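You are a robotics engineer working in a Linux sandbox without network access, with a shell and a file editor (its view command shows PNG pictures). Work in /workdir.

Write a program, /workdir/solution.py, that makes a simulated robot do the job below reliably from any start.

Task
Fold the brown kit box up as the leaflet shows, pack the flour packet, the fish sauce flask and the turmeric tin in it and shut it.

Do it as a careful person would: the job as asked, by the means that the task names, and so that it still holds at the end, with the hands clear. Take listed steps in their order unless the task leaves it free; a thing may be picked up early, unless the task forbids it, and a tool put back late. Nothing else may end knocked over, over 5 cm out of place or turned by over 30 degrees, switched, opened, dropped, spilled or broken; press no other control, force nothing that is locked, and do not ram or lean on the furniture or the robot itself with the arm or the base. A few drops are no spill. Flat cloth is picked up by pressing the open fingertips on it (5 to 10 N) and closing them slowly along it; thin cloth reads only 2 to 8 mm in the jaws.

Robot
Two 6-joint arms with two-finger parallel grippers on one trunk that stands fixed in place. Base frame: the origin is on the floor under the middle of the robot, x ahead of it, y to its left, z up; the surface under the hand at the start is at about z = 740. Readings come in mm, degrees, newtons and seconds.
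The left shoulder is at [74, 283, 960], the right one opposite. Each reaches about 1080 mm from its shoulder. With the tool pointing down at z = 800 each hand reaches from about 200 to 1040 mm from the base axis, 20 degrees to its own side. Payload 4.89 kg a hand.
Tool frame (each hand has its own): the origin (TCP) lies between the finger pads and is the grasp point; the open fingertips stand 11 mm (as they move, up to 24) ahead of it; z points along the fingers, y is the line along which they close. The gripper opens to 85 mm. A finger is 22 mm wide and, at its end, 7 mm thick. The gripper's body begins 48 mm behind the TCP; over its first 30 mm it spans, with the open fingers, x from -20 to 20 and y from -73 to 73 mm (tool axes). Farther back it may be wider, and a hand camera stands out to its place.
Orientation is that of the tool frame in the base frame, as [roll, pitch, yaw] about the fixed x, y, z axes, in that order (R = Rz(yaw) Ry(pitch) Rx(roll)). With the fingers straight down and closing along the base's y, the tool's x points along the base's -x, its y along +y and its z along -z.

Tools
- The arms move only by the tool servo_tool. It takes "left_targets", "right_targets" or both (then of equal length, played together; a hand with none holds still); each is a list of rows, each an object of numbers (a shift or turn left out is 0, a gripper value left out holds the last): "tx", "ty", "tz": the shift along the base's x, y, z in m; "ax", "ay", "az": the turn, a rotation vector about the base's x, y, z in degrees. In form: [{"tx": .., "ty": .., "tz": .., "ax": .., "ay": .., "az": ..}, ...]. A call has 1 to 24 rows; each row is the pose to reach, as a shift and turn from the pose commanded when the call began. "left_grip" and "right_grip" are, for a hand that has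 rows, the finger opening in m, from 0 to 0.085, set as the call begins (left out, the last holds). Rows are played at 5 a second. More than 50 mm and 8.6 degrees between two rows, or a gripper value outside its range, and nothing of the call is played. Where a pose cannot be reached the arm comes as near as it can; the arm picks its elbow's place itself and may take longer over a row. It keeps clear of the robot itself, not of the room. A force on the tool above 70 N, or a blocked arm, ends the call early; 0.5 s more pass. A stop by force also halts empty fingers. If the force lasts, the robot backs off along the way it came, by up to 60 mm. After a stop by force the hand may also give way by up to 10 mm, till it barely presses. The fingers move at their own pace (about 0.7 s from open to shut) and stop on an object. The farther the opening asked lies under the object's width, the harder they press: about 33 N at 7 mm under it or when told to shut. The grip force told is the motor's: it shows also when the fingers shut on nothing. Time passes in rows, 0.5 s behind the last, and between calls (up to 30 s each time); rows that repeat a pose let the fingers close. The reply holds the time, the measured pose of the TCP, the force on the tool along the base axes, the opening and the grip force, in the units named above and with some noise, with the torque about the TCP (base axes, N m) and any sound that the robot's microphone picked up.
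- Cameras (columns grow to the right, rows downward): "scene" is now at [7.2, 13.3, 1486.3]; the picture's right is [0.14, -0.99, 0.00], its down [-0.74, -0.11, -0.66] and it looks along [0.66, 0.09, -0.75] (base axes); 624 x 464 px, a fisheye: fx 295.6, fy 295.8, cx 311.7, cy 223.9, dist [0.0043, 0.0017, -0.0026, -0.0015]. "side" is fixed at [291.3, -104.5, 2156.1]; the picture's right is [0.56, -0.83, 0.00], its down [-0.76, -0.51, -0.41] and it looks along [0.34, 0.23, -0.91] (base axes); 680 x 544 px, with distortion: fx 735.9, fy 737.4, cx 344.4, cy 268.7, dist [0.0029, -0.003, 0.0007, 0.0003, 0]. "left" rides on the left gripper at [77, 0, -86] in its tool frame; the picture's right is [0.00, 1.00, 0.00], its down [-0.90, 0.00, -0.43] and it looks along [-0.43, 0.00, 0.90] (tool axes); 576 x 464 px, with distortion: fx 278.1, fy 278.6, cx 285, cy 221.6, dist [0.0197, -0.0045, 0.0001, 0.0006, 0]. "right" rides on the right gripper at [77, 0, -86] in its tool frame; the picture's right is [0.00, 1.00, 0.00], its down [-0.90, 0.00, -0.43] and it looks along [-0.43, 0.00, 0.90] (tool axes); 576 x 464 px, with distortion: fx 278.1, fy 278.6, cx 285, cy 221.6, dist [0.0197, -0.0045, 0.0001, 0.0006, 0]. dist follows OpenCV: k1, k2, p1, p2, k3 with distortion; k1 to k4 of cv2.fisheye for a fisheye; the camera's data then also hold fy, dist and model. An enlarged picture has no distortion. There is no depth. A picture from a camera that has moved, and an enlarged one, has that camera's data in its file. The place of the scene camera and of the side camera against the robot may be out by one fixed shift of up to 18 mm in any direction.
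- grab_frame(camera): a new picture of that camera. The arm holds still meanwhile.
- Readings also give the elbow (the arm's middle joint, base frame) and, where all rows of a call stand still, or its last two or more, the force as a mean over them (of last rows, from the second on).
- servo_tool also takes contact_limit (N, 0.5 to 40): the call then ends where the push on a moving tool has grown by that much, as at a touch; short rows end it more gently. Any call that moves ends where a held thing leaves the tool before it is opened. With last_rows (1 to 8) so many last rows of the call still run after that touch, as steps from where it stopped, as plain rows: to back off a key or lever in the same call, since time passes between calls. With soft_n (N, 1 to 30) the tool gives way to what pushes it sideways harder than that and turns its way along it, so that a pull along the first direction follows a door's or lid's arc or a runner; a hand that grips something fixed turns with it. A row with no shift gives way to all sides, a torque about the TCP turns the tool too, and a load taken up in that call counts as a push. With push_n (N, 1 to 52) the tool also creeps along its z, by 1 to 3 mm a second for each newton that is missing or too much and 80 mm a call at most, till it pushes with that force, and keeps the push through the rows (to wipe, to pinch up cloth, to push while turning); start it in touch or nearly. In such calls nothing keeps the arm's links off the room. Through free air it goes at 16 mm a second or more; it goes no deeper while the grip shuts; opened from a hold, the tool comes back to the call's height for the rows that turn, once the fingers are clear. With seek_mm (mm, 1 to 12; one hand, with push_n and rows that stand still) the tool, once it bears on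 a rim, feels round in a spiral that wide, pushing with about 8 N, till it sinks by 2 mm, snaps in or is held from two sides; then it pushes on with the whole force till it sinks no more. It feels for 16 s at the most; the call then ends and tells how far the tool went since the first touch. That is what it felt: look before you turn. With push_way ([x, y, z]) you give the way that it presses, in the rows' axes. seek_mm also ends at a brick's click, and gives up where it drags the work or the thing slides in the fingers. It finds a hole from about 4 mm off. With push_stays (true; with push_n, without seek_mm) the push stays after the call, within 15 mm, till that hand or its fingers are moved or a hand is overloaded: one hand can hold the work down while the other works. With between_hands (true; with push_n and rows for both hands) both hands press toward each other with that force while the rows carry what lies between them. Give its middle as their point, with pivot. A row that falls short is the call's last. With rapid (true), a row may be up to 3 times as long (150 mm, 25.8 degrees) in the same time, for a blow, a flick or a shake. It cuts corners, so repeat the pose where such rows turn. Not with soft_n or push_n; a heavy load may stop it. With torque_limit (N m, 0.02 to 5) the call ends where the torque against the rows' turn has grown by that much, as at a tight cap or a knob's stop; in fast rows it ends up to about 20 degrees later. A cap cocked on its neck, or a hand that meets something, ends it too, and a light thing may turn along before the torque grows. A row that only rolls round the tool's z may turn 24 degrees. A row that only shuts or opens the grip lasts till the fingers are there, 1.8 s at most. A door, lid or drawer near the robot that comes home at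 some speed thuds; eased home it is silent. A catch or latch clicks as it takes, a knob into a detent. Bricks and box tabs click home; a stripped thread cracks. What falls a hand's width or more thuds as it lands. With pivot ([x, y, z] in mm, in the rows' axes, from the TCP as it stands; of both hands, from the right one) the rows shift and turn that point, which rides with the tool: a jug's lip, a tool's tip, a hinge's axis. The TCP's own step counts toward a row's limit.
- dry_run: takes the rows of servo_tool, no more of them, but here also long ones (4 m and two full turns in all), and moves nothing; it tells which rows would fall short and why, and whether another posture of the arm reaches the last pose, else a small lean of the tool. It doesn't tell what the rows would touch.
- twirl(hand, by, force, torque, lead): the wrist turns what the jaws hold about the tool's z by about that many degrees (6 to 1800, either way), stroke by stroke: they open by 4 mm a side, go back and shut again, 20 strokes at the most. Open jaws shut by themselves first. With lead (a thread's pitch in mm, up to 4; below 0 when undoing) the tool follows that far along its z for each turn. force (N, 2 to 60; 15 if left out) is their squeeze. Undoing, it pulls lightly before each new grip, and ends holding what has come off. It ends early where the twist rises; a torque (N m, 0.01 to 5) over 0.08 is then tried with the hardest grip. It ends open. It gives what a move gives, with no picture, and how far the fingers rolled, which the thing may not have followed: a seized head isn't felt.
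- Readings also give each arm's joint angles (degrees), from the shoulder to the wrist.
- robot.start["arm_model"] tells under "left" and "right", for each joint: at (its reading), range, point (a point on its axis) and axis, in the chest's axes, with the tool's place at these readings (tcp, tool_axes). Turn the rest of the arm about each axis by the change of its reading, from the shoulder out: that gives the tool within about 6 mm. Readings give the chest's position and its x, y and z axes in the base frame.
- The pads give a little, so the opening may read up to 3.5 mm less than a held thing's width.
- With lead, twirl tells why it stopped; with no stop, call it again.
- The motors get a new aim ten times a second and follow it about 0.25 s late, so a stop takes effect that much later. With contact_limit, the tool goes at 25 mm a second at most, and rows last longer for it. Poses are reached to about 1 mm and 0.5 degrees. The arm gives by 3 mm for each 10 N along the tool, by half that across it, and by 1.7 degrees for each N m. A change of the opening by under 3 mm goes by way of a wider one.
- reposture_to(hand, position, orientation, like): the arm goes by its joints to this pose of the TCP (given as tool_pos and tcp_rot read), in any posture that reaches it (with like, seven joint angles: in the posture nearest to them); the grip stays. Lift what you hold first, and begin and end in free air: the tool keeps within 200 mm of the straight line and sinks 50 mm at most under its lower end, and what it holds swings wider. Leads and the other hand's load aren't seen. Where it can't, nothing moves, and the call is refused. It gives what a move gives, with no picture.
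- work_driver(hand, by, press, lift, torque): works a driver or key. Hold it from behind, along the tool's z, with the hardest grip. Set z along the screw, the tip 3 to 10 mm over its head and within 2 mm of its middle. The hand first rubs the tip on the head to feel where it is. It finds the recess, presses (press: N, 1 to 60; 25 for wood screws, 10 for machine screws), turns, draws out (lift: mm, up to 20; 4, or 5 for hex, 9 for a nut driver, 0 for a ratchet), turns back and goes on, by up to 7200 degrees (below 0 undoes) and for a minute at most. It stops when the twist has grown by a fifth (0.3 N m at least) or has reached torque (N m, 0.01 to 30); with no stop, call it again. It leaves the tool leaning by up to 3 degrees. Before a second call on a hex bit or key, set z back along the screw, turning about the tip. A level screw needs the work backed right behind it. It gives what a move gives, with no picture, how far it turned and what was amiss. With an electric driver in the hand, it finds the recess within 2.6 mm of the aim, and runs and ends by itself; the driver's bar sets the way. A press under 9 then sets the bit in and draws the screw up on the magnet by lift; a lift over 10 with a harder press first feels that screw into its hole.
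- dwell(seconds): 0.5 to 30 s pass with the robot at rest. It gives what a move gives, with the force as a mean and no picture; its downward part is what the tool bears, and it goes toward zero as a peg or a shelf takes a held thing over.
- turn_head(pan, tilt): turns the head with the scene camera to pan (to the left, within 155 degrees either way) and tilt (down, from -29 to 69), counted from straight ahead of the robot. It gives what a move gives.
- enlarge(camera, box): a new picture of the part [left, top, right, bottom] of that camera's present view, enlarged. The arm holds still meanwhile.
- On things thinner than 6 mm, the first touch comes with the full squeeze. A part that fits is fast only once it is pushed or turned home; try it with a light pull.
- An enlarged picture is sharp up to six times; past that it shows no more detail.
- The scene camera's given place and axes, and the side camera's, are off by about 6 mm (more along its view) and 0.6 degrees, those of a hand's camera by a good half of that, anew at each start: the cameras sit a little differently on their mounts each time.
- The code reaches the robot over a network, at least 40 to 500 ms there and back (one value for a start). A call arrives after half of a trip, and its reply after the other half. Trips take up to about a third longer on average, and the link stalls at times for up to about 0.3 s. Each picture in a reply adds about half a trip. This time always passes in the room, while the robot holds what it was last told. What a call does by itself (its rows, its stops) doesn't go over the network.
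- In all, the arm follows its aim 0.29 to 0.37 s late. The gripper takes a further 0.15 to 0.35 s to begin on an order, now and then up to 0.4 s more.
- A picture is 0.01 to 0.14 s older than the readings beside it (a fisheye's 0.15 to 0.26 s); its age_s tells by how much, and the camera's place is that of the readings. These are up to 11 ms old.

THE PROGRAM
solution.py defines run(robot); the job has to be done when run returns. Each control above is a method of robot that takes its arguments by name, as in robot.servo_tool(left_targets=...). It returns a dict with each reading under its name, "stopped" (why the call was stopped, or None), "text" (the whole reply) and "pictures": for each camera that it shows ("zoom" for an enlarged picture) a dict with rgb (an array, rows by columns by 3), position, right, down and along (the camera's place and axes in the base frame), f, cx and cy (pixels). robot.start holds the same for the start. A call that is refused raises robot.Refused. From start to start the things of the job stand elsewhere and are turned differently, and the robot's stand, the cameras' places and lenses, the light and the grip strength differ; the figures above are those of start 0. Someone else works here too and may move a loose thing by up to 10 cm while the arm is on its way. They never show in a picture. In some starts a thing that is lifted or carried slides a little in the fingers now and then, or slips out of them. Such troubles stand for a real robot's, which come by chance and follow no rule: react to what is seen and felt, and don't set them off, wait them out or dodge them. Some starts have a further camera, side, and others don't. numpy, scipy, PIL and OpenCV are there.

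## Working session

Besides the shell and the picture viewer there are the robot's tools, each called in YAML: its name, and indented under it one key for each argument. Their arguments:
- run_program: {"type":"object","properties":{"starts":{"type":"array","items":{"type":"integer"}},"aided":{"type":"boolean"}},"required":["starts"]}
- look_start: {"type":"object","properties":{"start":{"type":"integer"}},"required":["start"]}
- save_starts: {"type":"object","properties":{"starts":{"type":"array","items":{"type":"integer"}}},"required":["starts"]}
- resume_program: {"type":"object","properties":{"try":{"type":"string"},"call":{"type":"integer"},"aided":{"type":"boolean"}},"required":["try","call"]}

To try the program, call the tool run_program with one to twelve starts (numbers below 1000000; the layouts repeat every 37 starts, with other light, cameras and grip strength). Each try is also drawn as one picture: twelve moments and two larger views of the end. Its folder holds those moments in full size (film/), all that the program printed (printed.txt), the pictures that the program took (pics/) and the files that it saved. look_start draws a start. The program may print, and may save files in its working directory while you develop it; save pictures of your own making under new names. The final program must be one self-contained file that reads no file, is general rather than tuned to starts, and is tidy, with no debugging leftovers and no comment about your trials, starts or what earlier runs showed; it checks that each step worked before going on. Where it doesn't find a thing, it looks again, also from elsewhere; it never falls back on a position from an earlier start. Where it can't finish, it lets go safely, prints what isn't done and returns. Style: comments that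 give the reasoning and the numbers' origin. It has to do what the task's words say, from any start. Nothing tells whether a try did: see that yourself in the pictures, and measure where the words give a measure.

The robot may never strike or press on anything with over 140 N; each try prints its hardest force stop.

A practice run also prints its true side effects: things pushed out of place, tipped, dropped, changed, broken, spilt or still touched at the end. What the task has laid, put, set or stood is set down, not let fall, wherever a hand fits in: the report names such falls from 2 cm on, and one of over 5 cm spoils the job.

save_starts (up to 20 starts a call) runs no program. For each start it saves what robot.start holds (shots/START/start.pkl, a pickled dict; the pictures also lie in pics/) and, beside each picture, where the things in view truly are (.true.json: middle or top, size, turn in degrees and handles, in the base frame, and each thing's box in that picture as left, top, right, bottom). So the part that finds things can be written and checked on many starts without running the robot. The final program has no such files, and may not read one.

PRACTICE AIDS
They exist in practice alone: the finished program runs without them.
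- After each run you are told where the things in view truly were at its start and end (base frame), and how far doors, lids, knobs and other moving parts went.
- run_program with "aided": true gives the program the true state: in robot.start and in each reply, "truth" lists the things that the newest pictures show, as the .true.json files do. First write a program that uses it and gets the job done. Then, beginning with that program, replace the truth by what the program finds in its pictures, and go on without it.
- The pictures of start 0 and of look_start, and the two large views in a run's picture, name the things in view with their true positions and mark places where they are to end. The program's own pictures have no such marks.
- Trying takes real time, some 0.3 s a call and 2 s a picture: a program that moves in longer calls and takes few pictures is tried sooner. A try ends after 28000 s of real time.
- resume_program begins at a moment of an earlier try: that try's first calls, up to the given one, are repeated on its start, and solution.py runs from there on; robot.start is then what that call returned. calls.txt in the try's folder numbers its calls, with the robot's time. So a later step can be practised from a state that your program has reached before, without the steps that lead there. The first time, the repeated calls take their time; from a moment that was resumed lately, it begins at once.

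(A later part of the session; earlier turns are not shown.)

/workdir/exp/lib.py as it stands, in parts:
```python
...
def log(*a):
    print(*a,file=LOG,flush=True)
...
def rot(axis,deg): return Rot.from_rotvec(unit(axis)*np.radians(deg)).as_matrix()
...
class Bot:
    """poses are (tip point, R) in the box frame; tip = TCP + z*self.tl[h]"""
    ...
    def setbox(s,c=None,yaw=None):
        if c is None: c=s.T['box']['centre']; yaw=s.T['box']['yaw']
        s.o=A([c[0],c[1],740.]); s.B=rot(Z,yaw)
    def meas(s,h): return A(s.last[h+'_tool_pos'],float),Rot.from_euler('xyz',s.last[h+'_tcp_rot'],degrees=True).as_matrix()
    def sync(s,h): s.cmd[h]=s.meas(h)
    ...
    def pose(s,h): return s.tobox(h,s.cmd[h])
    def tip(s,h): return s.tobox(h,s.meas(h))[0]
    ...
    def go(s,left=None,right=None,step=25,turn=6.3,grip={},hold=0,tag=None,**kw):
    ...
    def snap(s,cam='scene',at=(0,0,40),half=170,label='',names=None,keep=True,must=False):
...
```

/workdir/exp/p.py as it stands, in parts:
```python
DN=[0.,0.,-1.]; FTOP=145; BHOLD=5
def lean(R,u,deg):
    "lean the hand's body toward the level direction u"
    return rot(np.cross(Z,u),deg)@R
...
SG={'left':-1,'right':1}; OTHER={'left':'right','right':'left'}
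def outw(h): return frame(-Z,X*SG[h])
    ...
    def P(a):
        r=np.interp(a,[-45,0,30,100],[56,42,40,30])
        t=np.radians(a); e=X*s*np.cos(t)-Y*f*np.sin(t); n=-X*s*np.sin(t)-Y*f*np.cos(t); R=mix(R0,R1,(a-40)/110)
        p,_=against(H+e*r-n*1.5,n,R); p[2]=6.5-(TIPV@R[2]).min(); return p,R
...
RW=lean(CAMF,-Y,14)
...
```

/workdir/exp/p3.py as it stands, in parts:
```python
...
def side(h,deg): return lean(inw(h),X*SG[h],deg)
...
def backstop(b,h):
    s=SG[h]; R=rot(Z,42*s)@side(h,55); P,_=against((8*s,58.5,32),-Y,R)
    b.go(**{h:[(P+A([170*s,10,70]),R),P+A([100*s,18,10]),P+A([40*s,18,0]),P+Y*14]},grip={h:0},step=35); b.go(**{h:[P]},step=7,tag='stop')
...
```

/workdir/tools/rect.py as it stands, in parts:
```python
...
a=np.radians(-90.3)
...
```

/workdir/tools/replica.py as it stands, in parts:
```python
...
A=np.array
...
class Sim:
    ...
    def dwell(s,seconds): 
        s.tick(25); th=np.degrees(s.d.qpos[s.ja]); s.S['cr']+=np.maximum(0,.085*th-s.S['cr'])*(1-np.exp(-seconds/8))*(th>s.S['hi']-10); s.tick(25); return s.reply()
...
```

```bash
cd /workdir; cat tools/replica.py
```

```text
"""My own rough MuJoCo stand-in, from my measurements, to design motions offline. usage: replica.py [start] [script] ; env RES=name resumes a saved state"""
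import sys,os,pickle,json,glob,runpy,numpy as np,mujoco as mj,cv2,time
from scipy.spatial.transform import Rotation as Rot
from scipy.spatial import ConvexHull
sys.path.insert(0,'/workdir/tools')
from kin import Kin
A=np.array
MU=float(os.environ.get('MU',0.4))
def cr(a,b): return A([a[1]*b[2]-a[2]*b[1],a[2]*b[0]-a[0]*b[2],a[0]*b[1]-a[1]*b[0]])
def mir(P,sx=1,sy=1): return [(x*sx,y*sy) for x,y in P]
def rect(x0,x1,y0,y1): return [(x0,y0),(x1,y0),(x1,y1),(x0,y1)]
EAR=[(90.5,59.7),(138.5,59.7),(142.8,64.5),(142.8,111.8),(118.2,126.1),(90.5,127.7)]
WING=[(82.5,132.7),(93.5,134.1),(103.4,137.8),(113.9,144.1),(123.8,152.4),(136.6,166.4),(146.4,180),(146.4,211),(82.5,234)]
TUCK=[(77.3,240.5),(77.3,287),(74,296),(67,303.5),(57,307)]
PAN={'':(None,None,None,[rect(-91.5,91.5,-55,55)],0)}
PAN['front wall']=('',(0,-56.5),(-1,0),[rect(-90,90,-129.8,-57)],186)
PAN['back wall']=('',(0,56.5),(1,0),[rect(-90,90,57,129.8)],186)
PAN['lid']=('back wall',(0,130),(1,0),[rect(-82.5,82.5,130.5,240)],164)
PAN['tuck']=('lid',(0,240),(1,0),[TUCK+mir(TUCK,-1)],155)
for n,sx in(('left',-1),('right',1)):
    ax=(0,-sx)
    PAN[n+' front ear']=('front wall',(90*sx,0),ax,[mir(EAR,sx,-1)],68)
    PAN[n+' back ear']=('back wall',(90*sx,0),ax,[mir(EAR,sx)],68)
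    PAN[n+' outer wall']=('',(93.5*sx,0),ax,[mir(rect(94,166.7,-58,58),sx)],116)
    PAN[n+' wall top']=(n+' outer wall',(166.7*sx,0),ax,[mir(rect(167.2,172.8,-54.3,54.3),sx)],109)
    PAN[n+' inner wall']=(n+' wall top',(173.2*sx,0),ax,[mir([(173.7,-54),(244.3,-51),(244.3,51),(173.7,54)],sx)],108)
    PAN[n+' lid wing']=('lid',(82*sx,0),ax,[mir(WING,sx)],101)
def link(w):
    s=(37-(85-w)/2)/57.5; a=np.arcsin(37/57.5)-np.arcsin(s); dz=57.5*np.sqrt(1-s*s)-44
    kn=A([30.6+31.5*np.cos(a)+4.1*np.sin(a),54.9+31.5*np.sin(a)-4.1*np.cos(a)-138.4])
    return dz,kn
def f(v): return ' '.join('%.6g'%x for x in np.ravel(v))
def build(T):
    assets=[];n=[0]
    def mesh(V,**k):
        n[0]+=1; assets.append(f'<mesh name="m{n[0]}" vertex="{f(A(V)/1000)}"/>')
        return f'<geom type="mesh" mesh="m{n[0]}" '+' '.join(f'{a}="{b}"' for a,b in k.items())+'/>'
    def pan(name):
        par,piv,ax,polys,L=PAN[name]
        if par is None:
            b=T['brown kit box']; s=f'<body name="box" pos="{b["centre"][0]/1e3} {b["centre"][1]/1e3} .7415" euler="0 0 {b["yaw"]}"><freejoint/>'
        else: s=f'<body name="{name}"><joint name="{name}" pos="{piv[0]/1e3} {piv[1]/1e3} 0" axis="{ax[0]} {ax[1]} 0" damping="{L*1.5e-5}" armature="2e-5"/>'
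        for P in polys: s+=mesh([(x,y,z) for x,y in P for z in(-1.5,1.5)],density=160,rgba='.75 .57 .33 1',friction=MU,contype=1,conaffinity=7)
        return s+''.join(pan(c) for c in PAN if PAN[c][0]==name)+'</body>'
    W=pan('')
    for nm,m,col in(('flour packet',.05,'.9 .8 .1 1'),('fish sauce flask',.04,'.5 .1 .1 1'),('turmeric tin',.03,'.9 .4 .1 1')):
        t=T[nm]; sx,sy,sz=A(t['size'])/2
        P=rect(-sx,sx,-sy,sy) if 'tin' not in nm else [(sx*np.cos(a),sx*np.sin(a)) for a in np.arange(16)*np.pi/8]
        W+=f'<body name="{nm}" pos="{t["centre"][0]/1e3} {t["centre"][1]/1e3} {.74+sz/1e3}" euler="0 0 {t["yaw"]}"><freejoint/>'+mesh([(x,y,z) for x,y in P for z in(-sz,sz)],mass=m,rgba=col,friction=.5,contype=1,conaffinity=7)+'</body>'
    eq='';act=''
    for h,ct in(('left',2),('right',4)):
        k=dict(contype=ct,conaffinity=0,friction=.4,mass=1e-4,rgba='.25 .25 .25 1')
        kk=' '.join(f'{a}="{b}"' for a,b in k.items())
        circ=lambda r,z:[(r*np.cos(a),r*np.sin(a),z) for a in np.arange(12)*np.pi/6]
        box=lambda x0,x1,y,z0,z1:[(a,b,c) for a in(x0,x1) for b in(-y,y) for c in(z0,z1)]
        W+=f'<body name="{h}_m" mocap="true"/><body name="{h}" gravcomp="1"><freejoint name="{h}"/><inertial pos="0 0 0" mass="2" diaginertia=".02 .02 .02"/><site name="{h}"/>'
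        W+=mesh(box(-15,15,18,-64,-65)+box(-22,22,40,-78,-90)+circ(38,-104)+circ(42,-142),name=h+'_base',**k)+mesh(circ(40,-142)+circ(42,-290),name=h+'_wrist',**k)
        Rc=A([[0,-.9,-.43],[1,0,0],[0,-.43,.9]])
        W+=mesh([A([77,0,-86])+Rc@A(p) for p in box(-21,21,12,-30,0)],name=h+'_cam',**k)+mesh([(77,y,-110) for y in(-7,7)]+[(85,y,-112) for y in(-7,7)]+[(35,y,z) for y in(-7,7) for z in(-128,-138)],name=h+'_bracket',**k)+mesh(box(-62,-38,21,-108,-146),name=h+'_bbox',**k)
        for s in(1,-1):
            W+=f'<geom name="{h}_spring{s}" type="box" size=".0195 .005 .029" {kk}/><geom name="{h}_coupler{s}" type="box" size=".0115 .0065 .029" {kk}/><geom name="{h}_driver{s}" type="box" size=".006 .0065 .02" {kk}/>'
            W+=f'<body name="{h}{s}" gravcomp="1"><joint name="{h}{s}" type="slide" axis="0 {s} 0" damping="60" armature=".3"/><joint name="{h}z{s}" type="slide" axis="0 0 1" stiffness="100000" damping="400" armature=".5"/>'
            W+=mesh([(x,s*y,z) for x in(-11,11) for y in(0,3) for z in(11,-26)],name=f'{h}_pad{s}',**dict(k,friction=.9,rgba='.7 .7 .7 1'))
            W+=mesh([(x,s*y,z+11) for x in(-11,11) for y,z in((1,-1.7),(7,-1.7),(10,-15),(11,-34),(1,-34))],name=f'{h}_back{s}',**k)
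            W+=mesh([(x,s*y,z+11) for x in(-13.5,13.5) for y,z in((2,-38),(11,-32),(30,-46),(31,-55),(2,-50))],name=f'{h}_foll{s}',**k)+'</body>'
            act+=f'<position name="{h}{s}" joint="{h}{s}" kp="9000" forcerange="-33 33"/>'
        W+='</body>'
        eq+=f'<weld body1="{h}_m" body2="{h}" solref="-2500 -100" solimp=".5 .5 .001" torquescale="1.6"/><joint joint1="{h}1" joint2="{h}-1"/>'
    return f'''<mujoco><option timestep=".0025" tolerance="1e-6" iterations="30" integrator="implicitfast" cone="elliptic" impratio="60"><flag multiccd="enable"/></option><default><geom solref=".005 1" solimp=".95 .99 .0005"/></default><asset>{"".join(assets)}</asset>
<worldbody><geom name="table" type="box" size=".4 .9 .015" pos=".949 0 .725" friction=".35" rgba=".25 .4 .55 1" contype="1" conaffinity="7"/>{W}</worldbody><equality>{eq}</equality><actuator>{act}</actuator></mujoco>'''
class Refused(Exception): pass
class Sim:
    Refused=Refused; replica=True
    def __init__(s,n=0):
        s.start=pickle.load(open(f'/workdir/shots/{n}/start.pkl','rb')); T={}
        for g in glob.glob(f'/workdir/shots/{n}/pics/*.true.json'):
            for t in json.load(open(g))['things']: T[t['name']]=t
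        if 'BOX' in os.environ: x,y,a=eval(os.environ['BOX']); T['brown kit box'].update(centre=[x,y,741],yaw=a)
        s.T=T; s.m=m=mj.MjModel.from_xml_string(build(T)); s.d=d=mj.MjData(m)
        s.K={h:Kin(s.start['arm_model'][h]) for h in('left','right')}
        s.names=[k for k in PAN if k]; s.ja=A([m.joint(k).qposadr[0] for k in s.names]); s.jid=A([m.joint(k).id for k in s.names]); s.M0=A([PAN[k][4] for k in s.names])*.2/186
        S=s.S=dict(hi=np.zeros(len(s.names)),lo=np.zeros(len(s.names)),q={h:s.K[h].at.copy() for h in s.K},cmd={},aim={},w={},wt={},stay={},latch={},n=0)
        for h in s.K:
            S['cmd'][h]=S['aim'][h]=(A(s.start[h+'_tool_pos']),Rot.from_euler('xyz',s.start[h+'_tcp_rot'],degrees=True)); S['w'][h]=S['wt'][h]=85.
            a=m.joint(h).qposadr[0]; d.qpos[a:a+3]=S['cmd'][h][0]/1e3; d.qpos[a+3:a+7]=S['cmd'][h][1].as_quat(scalar_first=True)
            for k in(1,-1): d.joint(f'{h}{k}').qpos=.0425
        s.hand={h:[g for g in range(m.ngeom) if m.geom(g).name.startswith(h+'_')] for h in s.K}; s.gh={g:h for h in s.K for g in s.hand[h]}
        s.bb=d.body('box'); s.inner=[(k,sx,d.body(k+' inner wall')) for k,sx in(('left',-1),('right',1))]
        s.seen={}; s.snd=[]; s.faces={}; s.warn=set(); s.peak=0
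        s.tick(5); s.start.update(s.reply()); s.start['truth']=s.truth()
    def save(s,name,extra=None):
        st=np.zeros(mj.mj_stateSize(s.m,mj.mjtState.mjSTATE_INTEGRATION)); mj.mj_getState(s.m,s.d,st,mj.mjtState.mjSTATE_INTEGRATION); pickle.dump((st,s.S,extra),open(f'/tmp/st_{name}.pkl','wb'))
    def load(s,name):
        st,s.S,extra=pickle.load(open(f'/tmp/st_{name}.pkl','rb')); mj.mj_setState(s.m,s.d,st,mj.mjtState.mjSTATE_INTEGRATION)
        for k in s.S.get('frozen',{}):
            s.inner=[]
            if 'ear' in k or 'inner' in k or 'top' in k: s.m.geom_conaffinity[s.m.body(k).geomadr[0]]=6 if 'ear' in k else 7; s.m.geom_contype[s.m.body(k).geomadr[0]]=0
        s.tick(1); s.start.update(s.reply()); s.start['truth']=s.truth(); return extra
    def force(s,h):
        F=np.zeros(3);M=np.zeros(3); o=np.zeros(6); d=s.d; p=d.body(h).xpos
        for i in range(d.ncon):
            c=d.contact[i]
            for g,og,sg in((c.geom2,c.geom1,1),(c.geom1,c.geom2,-1)):
                if s.gh.get(g)==h:
                    mj.mj_contactForce(s.m,d,i,o); v=sg*(c.frame.reshape(3,3).T@o[:3]); F+=v; M+=cr(c.pos-p,v)
                    k=(s.m.geom(g).name.rstrip('-1').replace('left_','L').replace('right_','R'),s.m.body(s.m.geom_bodyid[og]).name)
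                    if o[0]>.05: s.seen[k]=max(s.seen.get(k,0),o[0])
        s.peak=max(s.peak,np.linalg.norm(F))
        return F,M
    def tick(s,n=1):
        m,d,S=s.m,s.d,s.S
        for _ in range(n):  # 20 ms
            th=np.degrees(d.qpos[s.ja]); S['hi']=np.maximum(S['hi'],th); S['lo']=np.minimum(S['lo'],th)
            S.setdefault('cr',np.zeros(len(th))); S['cr']+=np.maximum(0,.085*th-S['cr'])*.02/8*(th>S['hi']-10)
            rest=.53*(np.maximum(0,S['hi']-3)+np.minimum(0,S['lo']+12))+S['cr']; span=np.maximum(np.maximum(S['hi']-rest,rest-S['lo']*0-rest),8); span=np.maximum(span,np.abs(th-rest))
            m.jnt_stiffness[s.jid]=s.M0*(1+.2*np.exp(-((S['hi']-18)/20)**2))/np.radians(span); m.qpos_spring[s.ja]=np.radians(rest)
            for k,a in S.get('frozen',{}).items(): j=m.joint(k); m.jnt_stiffness[j.id]=4; m.qpos_spring[j.qposadr[0]]=np.radians(a)
            for i,h in enumerate(s.K):
                if h in S['stay']:
                    way,N=S['stay'][h]; p,R=S['aim'][h]; e=N+s.force(h)[0]@way; p=p+way*np.clip(e*1.5,-25,25)*.02; S['aim'][h]=(p,R); S['cmd'][h]=(p,R)
                S['w'][h]+=np.clip(S['wt'][h]-S['w'][h],-2.4,2.4); w=np.clip(d.joint(h+'1').qpos[0]*2e3,0,85); dz,kn=link(w)
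                for k in(1,-1):
                    d.actuator(f'{h}{k}').ctrl=S['w'][h]/2e3; m.qpos_spring[m.joint(f'{h}z{k}').qposadr[0]]=dz/1e3
                    for nm,a,b in(('spring',A([13.2,-77.5]),A([w/2+7.6,dz-33.5])),('coupler',kn,A([w/2+25.6,dz-40])),('driver',A([30.6,-83.5]),kn)):
                        g=m.geom(f'{h}_{nm}{k}'); c=(a+b)/2e3; g.pos=[0,k*c[0],c[1]]; t=-np.arctan2(k*(b-a)[0],(b-a)[1]); g.quat=[np.cos(t/2),np.sin(t/2),0,0]; m.geom_sameframe[g.id]=0
            for j in range(4):
                for i,h in enumerate(s.K):
                    p,R=S['aim'][h]; q=R.as_quat(scalar_first=True)
                    if d.time==0: d.mocap_pos[i]=p/1e3; d.mocap_quat[i]=q
                    if q@d.mocap_quat[i]<0: q=-q
                    d.mocap_pos[i]+=(p/1e3-d.mocap_pos[i])*.08; q=d.mocap_quat[i]+(q-d.mocap_quat[i])*.08; d.mocap_quat[i]=q/np.linalg.norm(q)
                f0=s.bb; s.lf={}
                for k,sx,b in s.inner:
                    if S['hi'][s.names.index(k+' inner wall')]<30: continue
                    R0=f0.xmat.reshape(3,3); tip=b.xpos+b.xmat.reshape(3,3)@A([.2445*sx,0,0]); e=(R0.T@(tip-f0.xpos))*1e3-[87*sx,0,1.9]
                    if k not in S['latch'] and abs(e[0])<1.5 and abs(e[2])<2: S['latch'][k]=1; s.snd.append('sound: click')
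                    if k in S['latch']:
                        F=-R0@np.clip(e*[1,0,1],-8,8)*.35; d.xfrc_applied[b.id]=np.r_[F,cr(tip-b.xipos,F)]; s.lf[k]=np.r_[-F,cr(tip-f0.xipos,-F)]
                    else: d.xfrc_applied[b.id]=0
                d.xfrc_applied[f0.id]=sum(s.lf.values()) if s.lf else 0
                mj.mj_step(m,d,2)
    lf={}
    def erect(s,x,y,yaw,bw=88.5):
        F={'front wall':83,'back wall':bw}
        for k in('left','right'): F.update({k+' front ear':90,k+' back ear':90,k+' outer wall':90,k+' wall top':84,k+' inner wall':96})
        s.S['frozen']=F
        for k,a in F.items():
            s.d.joint(k).qpos=np.radians(a)
            if 'ear' in k or 'inner' in k or 'top' in k: s.m.geom_conaffinity[s.m.body(k).geomadr[0]]=6 if 'ear' in k else 7; s.m.geom_contype[s.m.body(k).geomadr[0]]=0
        s.S['latch']={}; s.inner=[]
        s.d.qpos[:3]=[x/1e3,y/1e3,.7415]; s.d.qpos[3:7]=[np.cos(np.radians(yaw/2)),0,0,np.sin(np.radians(yaw/2))]; s.tick(20); s.start.update(s.reply()); s.start['truth']=s.truth()
    def truth(s):
        d=s.d; out=[]
        for nm,bn in(('brown kit box','box'),('flour packet',)*2,('fish sauce flask',)*2,('turmeric tin',)*2):
            b=d.body(bn); R=b.xmat.reshape(3,3); out.append(dict(name=nm,centre=(b.xpos*1e3).round(1).tolist(),yaw=round(float(np.degrees(np.arctan2(R[1,0],R[0,0]))),1),tilt=round(float(np.degrees(np.arccos(min(1,R[2,2])))),1),size=s.T[nm]['size']))
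        return out+[dict(name='brown kit box '+k,now=round(float(np.degrees(d.qpos[a])),1)) for k,a in zip(s.names,s.ja)]
    def reply(s,stopped=None):
        r=dict(time=round(s.d.time,1),stopped=stopped)
        for h in s.K:
            b=s.d.body(h); F,M=s.force(h); w=s.d.joint(h+'1').qpos[0]*2e3
            r.update({h+'_tool_pos':(b.xpos*1e3).tolist(),h+'_tcp_rot':Rot.from_matrix(b.xmat.reshape(3,3)).as_euler('xyz',degrees=True).tolist(),h+'_force':F.tolist(),h+'_moment':M.tolist(),h+'_gripper_width':round(w,1),h+'_grasp_force':abs(s.d.actuator(h+'1').force[0]),h+'_joint angles':np.insert(s.S['q'][h],2,0).tolist()})
        r['text']='\n'.join(['time']+s.snd+sorted(s.warn)+(['  ~ '+' '.join(f'{a}/{b.replace(" ","_")}:{v:.0f}' for (a,b),v in s.seen.items() if v>.3 and not('pad' in a and v<30))] if any(v>.3 and not('pad' in a and v<30) for (a,b),v in s.seen.items()) else [])); s.snd=[]; s.seen={}; s.warn=set()
        return r
    def arms(s):
        segs={}
        for h in s.K:
            t,R,P,Ax=s.K[h].fk(s.S['q'][h]); z=R[:,2]
            segs[h]=[(P[2]-Ax[2]*0,P[3],42),(P[3],P[4],42),(P[4]-Ax[4]*0,P[5],42),(P[5]-z*20,t-z*100,44),(t-z*80-R[:,1]*50,t-z*80+R[:,1]*50,22),(t-z*60,t+z*10,14),(t+R@A([80,0,-98]),t+R@A([50,0,-125]),24),(t+R@A([-45,0,-127]),t+R@A([-40,0,-127]),26)]
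        return segs
    def check(s):
        g=s.arms(); u=np.linspace(0,1,9)[:,None]; pts={h:(np.vstack([a+(b-a)*u for a,b,r in g[h]]),np.repeat([r for a,b,r in g[h]],9)) for h in g}
        D=np.linalg.norm(pts['left'][0][:,None]-pts['right'][0],axis=2)-pts['left'][1][:,None]-pts['right'][1]; i,j=np.unravel_index(D.argmin(),D.shape)
        if D.min()<float(os.environ.get('GAP',20)): s.warn={w for w in s.warn if not w.startswith('ARMS') or float(w.split()[1])<D.min()}; 
        if D.min()<float(os.environ.get('GAP',20)) and not any(w.startswith('ARMS') for w in s.warn): s.warn.add(f'ARMS {D.min():.0f} parts {i//9} {j//9}')
        for h in g:
            P,r=pts[h][0][:36],pts[h][1][:36]; c=(np.hypot(np.maximum(P[:,0]-float(os.environ.get('SLAB',180)),0),np.maximum(P[:,2]-797,0))-r).min()
            if c<15: s.warn={w for w in s.warn if not w.startswith('SLAB')}|{f'SLAB {h} {c:.0f}'}
            if ((pts[h][0][:27,2]-pts[h][1][:27]<760)&(pts[h][0][:27,0]+pts[h][1][:27]>540)).any(): s.warn.add('ARM LOW '+h)
    def servo_tool(s,**k):
        S=s.S; S['n']+=1; hs=[h for h in s.K if k.get(h+'_targets')]; c0={}; F0={}; creep={}; way={}
        s.tick(5)
        for h in hs:
            S['stay'].pop(h,None); c0[h]=S['cmd'][h]; F0[h]=s.force(h)[0]; creep[h]=0
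            if h+'_grip' in k: S['wt'][h]=k[h+'_grip']*1e3
            assert len(k[h+'_targets'])<=24
        stop=None; N=len(k[hs[0]+'_targets']); prev={h:(np.zeros(3),Rot.identity()) for h in hs}
        for i in range(N+2):
            cur={}
            for h in hs:
                r=k[h+'_targets'][min(i,N-1)]; cur[h]=t,v=A([r.get(a,0) for a in('tx','ty','tz')])*1e3,Rot.from_rotvec([r.get(a,0) for a in('ax','ay','az')],degrees=True)
                assert np.linalg.norm(t-prev[h][0])<=50.01 and np.degrees((v*prev[h][1].inv()).magnitude())<=8.61
                if 'pivot' in k: raise NotImplementedError
                q,e=s.K[h].ik(c0[h][0]+t,(v*c0[h][1]).as_matrix(),S['q'][h]); g=s.K[h].rng
                if e>1 or (q<g[:,0]+3).any() or (q>g[:,1]-3).any() or np.abs(q-S['q'][h]).max()>25: s.warn={w for w in s.warn if not w.startswith('IK '+h)}|{f'IK {h} {q.round()} {e:.0f}'}
                S['q'][h]=q
            s.check()
            n=10 if 'contact_limit' not in k else max(10,int(max(np.linalg.norm(cur[h][0]-prev[h][0]) for h in hs)/.5))
            for j in range(1,n+1):
                for h in hs:
                    t=prev[h][0]+(cur[h][0]-prev[h][0])*j/n; R=Rot.from_rotvec((cur[h][1]*prev[h][1].inv()).as_rotvec()*j/n)*prev[h][1]*c0[h][1]
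                    F=s.force(h)[0] if j%2==0 or 'push_n' in k or 'contact_limit' in k else F0[h]
                    if 'push_n' in k:
                        way[h]=A(k['push_way']) if 'push_way' in k else R.as_matrix()[:,2]; e=k['push_n']+F@way[h]
                        creep[h]=creep[h]+way[h]*(np.clip(e*1.5,-25,25) if abs(F@way[h])>.3 else 16)*.02
                    S['aim'][h]=S['cmd'][h]=(c0[h][0]+t+creep[h],R)
                    if np.linalg.norm(F)>70: stop='force stop'
                    if 'contact_limit' in k and np.linalg.norm(F-F0[h])>k['contact_limit'] and np.linalg.norm(cur[h][0])>0: stop='touch'
                if stop: break
                s.tick()
            if stop:
                for h in hs: b=s.d.body(h); S['aim'][h]=S['cmd'][h]=(b.xpos*1e3,S['cmd'][h][1])
                break
            prev=cur
        s.tick(5)
        if k.get('push_stays'):
            for h in hs: S['stay'][h]=(way[h],k['push_n'])
        return s.reply(stop)
    def dwell(s,seconds): 
        s.tick(25); th=np.degrees(s.d.qpos[s.ja]); s.S['cr']+=np.maximum(0,.085*th-s.S['cr'])*(1-np.exp(-seconds/8))*(th>s.S['hi']-10); s.tick(25); return s.reply()
    def turn_head(s,pan,tilt): return s.reply()
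    def render(s,c,W,H):
        m,d=s.m,s.d; zb=np.zeros((H,W),'f4'); im=np.full((H,W,3),(170,165,150),'u1'); B=A([c['right'],c['down'],c['along']]); L=A([.3,.5,.8])
        for g in range(0,m.ngeom):
            if g not in s.faces:
                V=m.mesh_vert[m.mesh_vertadr[m.geom_dataid[g]]:][:m.mesh_vertnum[m.geom_dataid[g]]] if m.geom_type[g]==7 else A([(a,b,e) for a in(-1,1) for b in(-1,1) for e in(-1,1)])*m.geom_size[g]
                hull=ConvexHull(V); E=np.unique(hull.equations.round(3),axis=0); s.faces[g]=(A(V,float),[(e[:3],np.where(np.abs(V@e[:3]+e[3]-(V@e[:3]+e[3]).max())<2e-4)[0]) for e in E])
            V,Fc=s.faces[g]; R=d.geom_xmat[g].reshape(3,3); Q=((V@R.T+d.geom_xpos[g])*1e3-c['position'])@B.T
            if g==0:
                u,v=np.meshgrid((np.arange(W)-c['cx'])/c['f'],(np.arange(H)-c['cy'])/c['f']); D=np.stack([u,v,0*u+1],-1)@B; t=(740-c['position'][2])/D[...,2]; ok=(t>0)&(c['position'][0]+t*D[...,0]>549); zb[ok]=1/t[ok]; im[ok]=(64,100,140); continue
            if Q[:,2].min()<5: continue
            uv=Q[:,:2]/Q[:,2:]*c['f']+[c['cx'],c['cy']]
            for nrm,ix in Fc:
                nw=R@nrm; nc=B@nw; dd=nc@Q[ix[0]]
                if dd>=0 or len(ix)<3: continue
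                P=cv2.convexHull((uv[ix]*16).astype('i4')); x0,y0=np.clip(uv[ix].min(0).astype(int)-1,0,[W,H]); x1,y1=np.clip(uv[ix].max(0).astype(int)+2,0,[W,H])
                if x1<=x0 or y1<=y0: continue
                k=np.zeros((y1-y0,x1-x0),'u1'); P=P-[x0*16,y0*16]; cv2.fillConvexPoly(k,P.astype('i4'),2,8,4); cv2.polylines(k,[P.astype('i4')],True,1,1,8,4)
                iz=(nc[0]*(np.arange(x0,x1)[None]-c['cx'])/c['f']+nc[1]*(np.arange(y0,y1)[:,None]-c['cy'])/c['f']+nc[2])/dd; iz=np.minimum(iz,1/Q[ix,2].min())
                ok=(k>0)&(iz>zb[y0:y1,x0:x1]); zb[y0:y1,x0:x1][ok]=iz[ok]; im[y0:y1,x0:x1][ok]=(m.geom_rgba[g,:3]*255*(.7+.3*nw@L))[None]*(k[ok][:,None]/2)
        return im
    def view(s,at,frm,half=170):
        al=(at-frm)/np.linalg.norm(at-frm); rt=np.cross(al,[0,0,1]); rt/=np.linalg.norm(rt)
        return s.render(dict(position=frm,right=rt,down=np.cross(al,rt),along=al,f=260*np.linalg.norm(at-frm)/half,cx=260,cy=195),520,390)
    def grab_frame(s,camera):
        c=dict(s.start['pictures'][camera])
        if camera in s.K:
            b=s.d.body(camera); R=b.xmat.reshape(3,3); c.update(position=b.xpos*1e3+R@[77,0,-86],right=R@[0,1,0],down=R@[-.9029,0,-.43],along=R@[-.43,0,.9029]); c['dist']=np.zeros(5); c['rgb']=s.render(c,576,464)
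        return dict(s.reply(),pictures={camera:c},truth=s.truth())
    def enlarge(s,camera,box):
        c=dict(s.start['pictures'][camera]); z=624/(box[2]-box[0]); c.update(f=c['f']*z,cx=(c['cx']-box[0])*z,cy=(c['cy']-box[1])*z); c['rgb']=s.render(c,624,464)
        return dict(s.reply(),pictures={'zoom':c},truth=s.truth())
if __name__=='__main__':
    os.makedirs('/tmp/rep',exist_ok=True); os.chdir('/tmp/rep'); [os.remove(x) for x in glob.glob('sheet*')]
    t=time.time(); r=Sim(int(sys.argv[1]) if len(sys.argv)>1 else 0)
    try: runpy.run_path(sys.argv[2] if len(sys.argv)>2 else '/workdir/solution.py')['run'](r)
    finally: print('replica',r.S['n'],'calls',round(r.d.time),'s; real',round(time.time()-t),'peak',round(r.peak))
```

```bash
cd /workdir; cat exp/t5.py exp/r.py; cat >> exp/p3.py <<'E'
LH=A([0,56.,75.])
def straddle(f,t,l,R):
    "hand set symmetrically over the corner between lid and tuck, its pads l from the corner"
    half=(180-t)/2; T=rot(X,f-half); K=LH+rot(X,f)@Z*110
    return K-T@Z*l*np.cos(np.radians(half)),T@R
def shut(b,h,T=116):
    s=SG[h]; R=lean(outw(h),X*s,0); S=lambda l,k=False:b.snap(label=l,half=220,at=(0,10,100),keep=k)
    b.sync(h); backstop(b,OTHER[h]); l=45; wid=lambda t:2*l*np.sin(np.radians(90-t/2))-1
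    w=wid(104); P=lambda y,z:(A([0,y+w/2,z]),R)
    b.go(**{h:[((150*s,0,270),R),P(24,250)]},grip={h:w},step=40); b.sync(h)
    b.go(**{h:[P(22,215),P(12,185),P(-7,163),P(-22,146),straddle(33,104,l,R)]},step=10,tag='c33'); S('c33')
    w=wid(T); b.go(**{h:[straddle(33,T,l,R)]},grip={h:w},hold=4,tag='clamp'); S('clamp')
    b.go(**{h:[straddle(f,T,l,R) for f in(38,43,48)]},step=6,tag='c48'); S('c48',True)
    b.go(**{h:[straddle(f,T,l,R) for f in(52,56,60,62)]},step=5,tag='c62'); S('c62',True)
    u=110-l; B=lambda f,a,w:(LH+rot(X,f)@Z*u-rot(X,a)@Y*w/2,rot(X,a)@R)
    b.go(**{h:[B(f,a,w) for f,a in((63,22),(64,14),(66,7),(67,0))]},step=8,tag='up'); S('up')
    w=76; b.go(**{h:[B(67,0,w-22),B(67,0,w-22),B(68,0,w)]},grip={h:w},step=30,tag='open')
    b.go(**{h:[B(f,0,w) for f in(72,76,80,84,87)]},step=4,tag='c87'); S('c87',True)
    b.go(**{h:[B(97,0,w)]},step=2,contact_limit=8,tag='home'); S('home')
    b.go(**{h:[b.pose(h)[0]+Z*25]},step=4); S('rel1',True); b.r.dwell(seconds=5); S('rel1b')
    b.go(**{h:[(A([0,-35,125]),R)]},grip={h:0},hold=2); b.go(**{h:[(0,-35,85)]},step=6); b.go(**{h:[b.pose(h)]},push_n=15,push_way=DN,hold=20,tag='press'); S('press'); b.r.dwell(seconds=20); S('held')
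    b.sync(h); b.go(**{h:[b.pose(h)[0]+Z*40]},step=3); S('rel',True); b.go(left=[b.pose('left')[0]+A([-100,20,40])],right=[(150,-50,180)]); b.r.dwell(seconds=10); S('end',True); b.snap(cam='side',label='end',half=150)
E
cat > exp/r2.py <<'E'
def run(robot):
    b=Bot(robot); b.setbox(); b.hide=('ear','outer','inner','top'); b.snap(label='start',half=220,at=(0,10,100)); shut(b,'right')
E
sed -i "s/F={'front wall':83,'back wall':bw}/F={'front wall':fw,'back wall':bw}/; s/def erect(s,x,y,yaw,bw=88.5)/def erect(s,x,y,yaw,bw=90.3,fw=90)/" tools/replica.py
time ./rep exp/p.py exp/p2.py exp/p3.py exp/t5.py | sed -n '/===== wings/,$p' | cut -c1-220
```

```text
def run(robot):
    b=Bot(robot); b.hide=('ear','outer','inner','top')
    if type(robot).__name__=='Sim': robot.erect(673,70,-88); b.note(robot.start); b.setbox()
    else:
        b.T={'flour packet':dict(centre=[664,453,748],yaw=-146),'fish sauce flask':dict(centre=[724,-288,748],yaw=-164),'turmeric tin':dict(centre=[838,-215,748],yaw=-55)}; b.setbox([673,70],-88)
    pack(b,'fish sauce flask',34,3,9); pack(b,'flour packet',-33,3,11); pack(b,'turmeric tin',-25,20,3); b.mark('packed')
    pinch_lid(b,'left'); tuck(b,'right'); wing(b,'right'); b.mark('wingR'); hold_front(b,'right'); leave(b,'left',50,110); wing(b,'left'); b.mark('wingL')
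    leave(b,'right',30,70); b.go(right=[(200,-90,170)],step=40); rebox(b,'wings',half=220,at=(0,10,100)); b.mark('wings')
    shut(b,'right')
def run(robot):
    b=Bot(robot); b.hide=('ear','outer','inner','top'); b.back('wings'); shut(b,'right')
===== wings t 117.9
stop t 122.9 l tip[-8.1 67.1 31.9] err[-0.1  0.1 -0.1] F[0. 0. 0.] w0.0
   >>  ['  ~ Lback/back_wall:1']
c33 t 128.9 r tip[ -0.   -7.2 132.2] err[-0.  -0.2  0.3] F[ 0.1 -1.7  3.1] w54.8
  snap 7 c33 bwall=90.6 fwall=90.0 llwing=92.9 lid=35.6 rlwing=93.4 tuck=103.4 box ([675.7, 69.8, 741.5], -88.2, 0.0)
   >>  ['  ~ Lback/back_wall:2']
clamp t 130.5 r tip[  0.   -3.6 129.5] err[ 0.  -0.3  0.4] F[ 0.1 -2.9  4. ] w47.2
  snap 7 clamp bwall=90.6 fwall=90.0 llwing=92.9 lid=37.0 rlwing=93.4 tuck=116.7 box ([675.8, 69.8, 741.6], -88.1, 0.1)
   >>  ['  ~ Lback/back_wall:3']
c48 t 132.3 r tip[ -0.  -15.7 112.2] err[-0.  -0.4  0.3] F[ 0.  -3.8  3. ] w47.2
  snap 7 c48 bwall=90.5 fwall=90.0 llwing=92.9 lid=51.8 rlwing=93.4 tuck=116.3 box ([675.8, 69.8, 741.6], -88.1, 0.1)
   >>  ['  ~ Lback/back_wall:4']
c62 t 134.3 r tip[  0.  -22.5  93.8] err[ 0.  -0.5  0.2] F[ 0.1 -4.3  1.9] w47.2
  snap 8 c62 bwall=90.4 fwall=90.0 llwing=92.9 lid=65.6 rlwing=93.3 tuck=115.8 box ([675.9, 69.8, 741.6], -88.1, 0.1)
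   >>  ['  ~ Lback/back_wall:2']
up t 136.5 r tip[ -0.  -27.3 100.8] err[-0.  -0.1  0.4] F[-0.1 -1.   3.7] w46.6
  snap 9 up bwall=90.6 fwall=88.7 llwing=92.9 lid=67.9 rlwing=93.3 tuck=104.5 box ([675.9, 69.8, 741.6], -88.1, 0.1)
open t 137.7 r tip[ -0.  -42.2  99.7] err[-0.   0.1  0.3] F[-0.1  0.6  3.1] w76.0
c87 t 140.1 r tip[ -0.  -46.9  78.7] err[-0.   0.   0.2] F[-0.1 -0.2  2.2] w76.0
  snap 9 c87 bwall=90.6 fwall=89.8 llwing=92.9 lid=87.2 rlwing=93.3 tuck=91.7 box ([665.5, 69.6, 741.6], -88.2, 0.1)
   >> touch 
home t 141.0 r tip[ -0.  -46.8  73.8] err[0. 0. 0.] F[-0.1 -0.8  5.2] w76.0
  snap 10 home bwall=90.5 fwall=89.6 llwing=92.9 lid=92.1 rlwing=93.3 tuck=87.8 box ([665.7, 69.6, 741.5], -88.2, 0.0)
  snap 10 rel1 bwall=90.6 fwall=89.7 llwing=92.9 lid=86.5 rlwing=93.3 tuck=93.3 box ([665.7, 69.6, 741.6], -88.2, 0.1)
  snap 11 rel1b bwall=90.6 fwall=89.6 llwing=92.9 lid=86.4 rlwing=93.3 tuck=93.4 box ([665.7, 69.6, 741.6], -88.2, 0.1)
press t 152.2 r tip[ -0.  -35.1  72.4] err[0. 0. 0.] F[-0.   0.3  5.9] w0.1
  snap 11 press bwall=90.7 fwall=89.3 llwing=92.9 lid=92.0 rlwing=93.3 tuck=87.9 box ([666.0, 69.7, 741.5], -88.1, 0.1)
  snap 11 held bwall=90.6 fwall=89.5 llwing=92.9 lid=92.2 rlwing=93.3 tuck=87.8 box ([666.1, 69.7, 741.4], -88.1, 0.1)
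  snap 11 rel bwall=90.6 fwall=89.6 llwing=92.9 lid=86.3 rlwing=93.3 tuck=93.5 box ([666.0, 69.7, 741.6], -88.1, 0.1)
  snap 12 end bwall=90.6 fwall=89.6 llwing=92.9 lid=86.1 rlwing=93.3 tuck=93.6 box ([665.9, 69.7, 741.6], -88.1, 0.1)
  snap 13 end bwall=90.6 fwall=89.6 llwing=92.9 lid=86.1 rlwing=93.3 tuck=93.6 box ([665.9, 69.7, 741.6], -88.1, 0.1)
real	1m3.627s
user	1m2.657s
sys	0m0.409s
```

```bash
cd /workdir; ./mk exp/p.py exp/p2.py exp/p3.py exp/r2.py
```

```text
mock ok 17 calls 42 s
```

resume_program:
  try: "025_start0"
  call: 187
  aided: true

```text
start 0: the program ran to its end; ended at 519 s after 37 calls; force stops 0; side effects: none; picture: runs/026_start0/film.png
truly, at the start (base frame, mm): brown kit box middle [691.0, 68.0, 741.0], turned -90.0 degrees; flour packet middle [664.0, 453.0, 748.0], turned -146.0 degrees; brown kit box inside top [695.0, 68.0, 743.0], turned -90.0 degrees; fish sauce flask middle [724.0, -288.0, 748.0], turned -164.0 degrees; turmeric tin middle [838.0, -215.0, 748.0], turned -55.0 degrees; brown kit box left inner wall middle [692.0, 277.0, 741.0], turned to 0.0 degrees (shut 90.0, open 0.0); brown kit box right front ear middle [599.0, -47.0, 741.0], turned to -0.0 degrees (shut 90.0, open 0.0); brown kit box left wall top middle [692.0, 238.0, 741.0], turned to 0.0 degrees (shut 90.0, open 0.0); brown kit box right inner wall middle [690.0, -141.0, 741.0], turned to 0.0 degrees (shut 90.0, open 0.0); brown kit box left front ear middle [600.0, 184.0, 741.0], turned to -0.0 degrees (shut 90.0, open 0.0); brown kit box right wall top middle [691.0, -102.0, 741.0], turned to 0.0 degrees (shut 90.0, open 0.0); brown kit box left outer wall middle [691.0, 198.0, 741.0], turned to -0.0 degrees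 (shut 90.0, open 0.0); brown kit box right outer wall middle [691.0, -62.0, 741.0], turned to -0.0 degrees (shut 90.0, open 0.0); brown kit box front wall middle [598.0, 69.0, 741.0], turned to -0.0 degrees (shut 90.0, open 0.0); brown kit box left back ear middle [783.0, 183.0, 741.0], turned to 0.0 degrees (shut 90.0, open 0.0); brown kit box right back ear middle [782.0, -47.0, 741.0], turned to 0.0 degrees (shut 90.0, open 0.0)
truly, at the end (base frame, mm): brown kit box middle [644.0, 69.0, 741.0], turned -90.0 degrees; flour packet middle [645.0, 101.0, 751.0], turned -179.0 degrees; brown kit box inside top [648.0, 69.0, 743.0], turned -90.0 degrees; turmeric tin middle [646.0, 93.0, 768.0], turned -55.0 degrees; brown kit box left back ear middle [675.0, 159.0, 776.0], turned to 89.5 degrees (shut 90.0, open 0.0); brown kit box left wall top middle [645.0, 159.0, 815.0], turned to 89.9 degrees (shut 90.0, open 0.0); brown kit box left lid wing middle [647.0, 151.0, 785.0], turned to 90.3 degrees (shut 90.0, open 0.0); brown kit box left outer wall middle [645.0, 162.0, 778.0], turned to 89.6 degrees (shut 90.0, open 0.0); brown kit box left inner wall middle [645.0, 155.0, 779.0], turned to 89.5 degrees (shut 90.0, open 0.0); brown kit box back wall middle [700.0, 68.0, 778.0], turned to 90.8 degrees (shut 90.0, open 0.0); brown kit box left front ear middle [613.0, 159.0, 777.0], turned to 89.5 degrees (shut 90.0, open 0.0); brown kit box right wall top middle [644.0, -22.0, 814.0], turned to 91.4 degrees (shut 90.0, open 0.0); brown kit box lid middle [645.0, 69.0, 812.0], turned to 91.7 degrees (shut 90.0, open 0.0); brown kit box right front ear middle [612.0, -21.0, 777.0], turned to 89.5 degrees (shut 90.0, open 0.0); brown kit box right lid wing middle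 [646.0, -14.0, 785.0], turned to 89.3 degrees (shut 90.0, open 0.0); brown kit box right outer wall middle [644.0, -25.0, 778.0], turned to 89.6 degrees (shut 90.0, open 0.0)
truly, parts that move: brown kit box left inner wall turns from 90 (shut) to 0 (open) degrees: 0 at the start, -0.1 to 110.6 on the way, 89.5 at the end; brown kit box right front ear turns from 90 (shut) to 0 (open) degrees: -0 at the start, -11.1 to 165.2 on the way, 89.5 at the end; brown kit box left wall top turns from 90 (shut) to 0 (open) degrees: 0 at the start, -0.1 to 92.3 on the way, 89.9 at the end; brown kit box right inner wall turns from 90 (shut) to 0 (open) degrees: 0 at the start, 0 to 110.6 on the way, 87.9 at the end; brown kit box left front ear turns from 90 (shut) to 0 (open) degrees: -0 at the start, -11.1 to 168.4 on the way, 89.5 at the end; brown kit box right wall top turns from 90 (shut) to 0 (open) degrees: 0 at the start, -0.1 to 93.8 on the way, 91.4 at the end; brown kit box left outer wall turns from 90 (shut) to 0 (open) degrees: -0 at the start, -0.2 to 90.3 on the way, 89.6 at the end; brown kit box right outer wall turns from 90 (shut) to 0 (open) degrees: -0 at the start, -0 to 90.3 on the way, 89.6 at the end
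```

```bash
cd /workdir; ./last | cut -c1-220
```

```text
/workdir/runs/026_start0
  snap 0 start llwing=90.3 lid=-1.3 rlwing=89.4 box ([644.0, 68.0, 741.0], -90.0, 0)
stop t 441.5 l tip[-7.9 66.5 31.6] err[ 0.1 -0.5 -0.4] F[ 1.2  0.4 -0.1] w0.0
c33 t 448.8 r tip[ -0.4  -9.4 134.1] err[-0.4 -2.4  2.2] F[ 0.2 -0.2  3.8] w54.8
  snap 1 c33 bwall=90.9 llwing=90.3 lid=33.0 rlwing=89.4 tflap=98.9 box ([644.0, 68.0, 741.0], -90.0, 0)
clamp t 450.8 r tip[ -0.4  -6.6 131.4] err[-0.4 -3.4  2.3] F[-0.2 -0.7  1.9] w47.1
  snap 1 clamp bwall=91.1 llwing=90.3 lid=33.6 rlwing=89.4 tflap=110.9 box ([645.0, 68.0, 741.0], -90.0, 0)
c48 t 452.9 r tip[ -1.3 -18.  114.3] err[-1.3 -2.8  2.3] F[-1.6 -0.8  1.7] w47.0
  snap 1 c48 bwall=91.1 fwall=89.8 llwing=90.3 lid=47.6 rlwing=89.3 tflap=110.9 box ([645.0, 69.0, 741.0], -90.0, 0)
c62 t 455.3 r tip[ -1.1 -25.   94.9] err[-1.1 -3.   1.3] F[ 0.4 -1.3  2.1] w47.0
  snap 2 c62 bwall=91.0 fwall=89.8 llwing=90.3 lid=61.6 rlwing=89.3 tflap=110.7 box ([646.0, 69.0, 741.0], -90.0, 0)
up t 457.9 r tip[ -1.6 -29.3 102.3] err[-1.6 -2.2  1.9] F[ 1.4 -0.3  4.3] w46.7
  snap 3 up bwall=91.0 fwall=89.8 llwing=90.3 lid=65.1 rlwing=89.3 tflap=106.4 box ([645.0, 69.0, 741.0], -90.0, 0)
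open t 459.4 r tip[ -1.1 -45.4 100.6] err[0. 0. 0.] F[-0.1 -0.4  0. ] w76.9
c87 t 462.0 r tip[  0.2 -45.4  79.8] err[0.2 1.5 1.4] F[-2.1 -0.6  3.3] w77.4
  snap 3 c87 bwall=91.0 fwall=89.6 llwing=90.3 lid=84.1 rlwing=89.3 tflap=95.2 box ([644.0, 68.0, 741.0], -90.0, 0)
home t 464.2 r tip[  0.2 -44.2  70.5] err[0.2 2.3 3.4] F[0.1 1.8 8.4] w78.6
  snap 4 home bwall=91.0 fwall=89.3 llwing=90.3 lid=91.4 rlwing=89.3 tflap=88.3 box ([644.0, 68.0, 741.0], -90.0, 0)
  snap 4 rel1 bwall=91.0 fwall=89.3 llwing=90.3 lid=91.4 rlwing=89.3 tflap=88.3 box ([644.0, 68.0, 741.0], -90.0, 0)
  snap 5 rel1b bwall=91.0 fwall=89.3 llwing=90.3 lid=91.4 rlwing=89.3 tflap=88.3 box ([644.0, 68.0, 741.0], -90.0, 0)
press t 481.2 r tip[  0.1 -35.2  71.4] err[0. 0. 0.] F[ 2.2 -1.3 14.5] w0.3
  snap 5 press bwall=90.8 fwall=89.2 llwing=90.3 lid=91.7 rlwing=89.3 tflap=87.9 box ([644.0, 69.0, 741.0], -90.0, 0)
  snap 5 held bwall=90.8 fwall=89.2 llwing=90.3 lid=91.7 rlwing=89.3 tflap=87.9 box ([644.0, 69.0, 741.0], -90.0, 0)
  snap 5 rel bwall=90.8 fwall=89.2 llwing=90.3 lid=91.7 rlwing=89.3 tflap=88.0 box ([644.0, 69.0, 741.0], -90.0, 0)
  snap 6 end bwall=90.8 llwing=90.3 lid=91.7 rlwing=89.3 box ([644.0, 69.0, 741.0], -90.0, 0)
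  snap 7 end bwall=90.8 llwing=90.3 lid=91.7 rlwing=89.3 box ([644.0, 69.0, 741.0], -90.0, 0)
```

View /workdir/L/sheet0.jpg

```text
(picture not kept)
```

```bash
cd /workdir
grep -n -i "sound\|click" L/replies.txt | head; cat L/printed.txt | head
```

```text
(no output)
```

```bash
cd /workdir; cat > exp/r3.py <<'E'
def run(robot):
    b=Bot(robot); b.setbox(); r=robot.dwell(seconds=1); b.last=r; b.sync('right'); b.sync('left')
    b.sync=lambda h:None
    h='right'; R=outw(h)
    def mv(p,R,step=40,hold=0):
        b.go(right=[(p,R)],step=step,hold=hold); e=b.tip(h)-b.pose(h)[0]; a=Rot.from_matrix(b.B.T@b.meas(h)[1]@b.cmd[h][1].T@b.B).as_rotvec(degrees=True)
        b.last=robot.dwell(seconds=.5); log(p,step,'err',e.round(1),a.round(2),'after',(b.tip(h)-b.pose(h)[0]).round(1))
    b.w[h]=tiplen and b.last['right_gripper_width']
    mv((150,0,270),R); mv((0,50,270),R); mv((0,50,240),R,10); mv((0,20,240),R,10); mv((0,-10,240),R,10); mv((0,20,240),R,10); mv((0,20,270),R,10); mv((30,20,270),R,10);mv((0,20,270),R,10)
    mv((200,-20,120),RW); mv((200,-20,60),RW,25); mv((230,-20,60),RW,10); mv((200,-20,60),RW,10)
    mv((200,-20,60),side(h,60)); mv((200,10,60),side(h,60),10); mv((200,-20,60),side(h,60),10); mv((200,-20,40),side(h,60),10); mv((200,-20,60),side(h,60),10)
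    print(b.last['text'])
E
./mk exp/p.py exp/p2.py exp/p3.py exp/r3.py
```

```text
mock ok 18 calls 29 s
```

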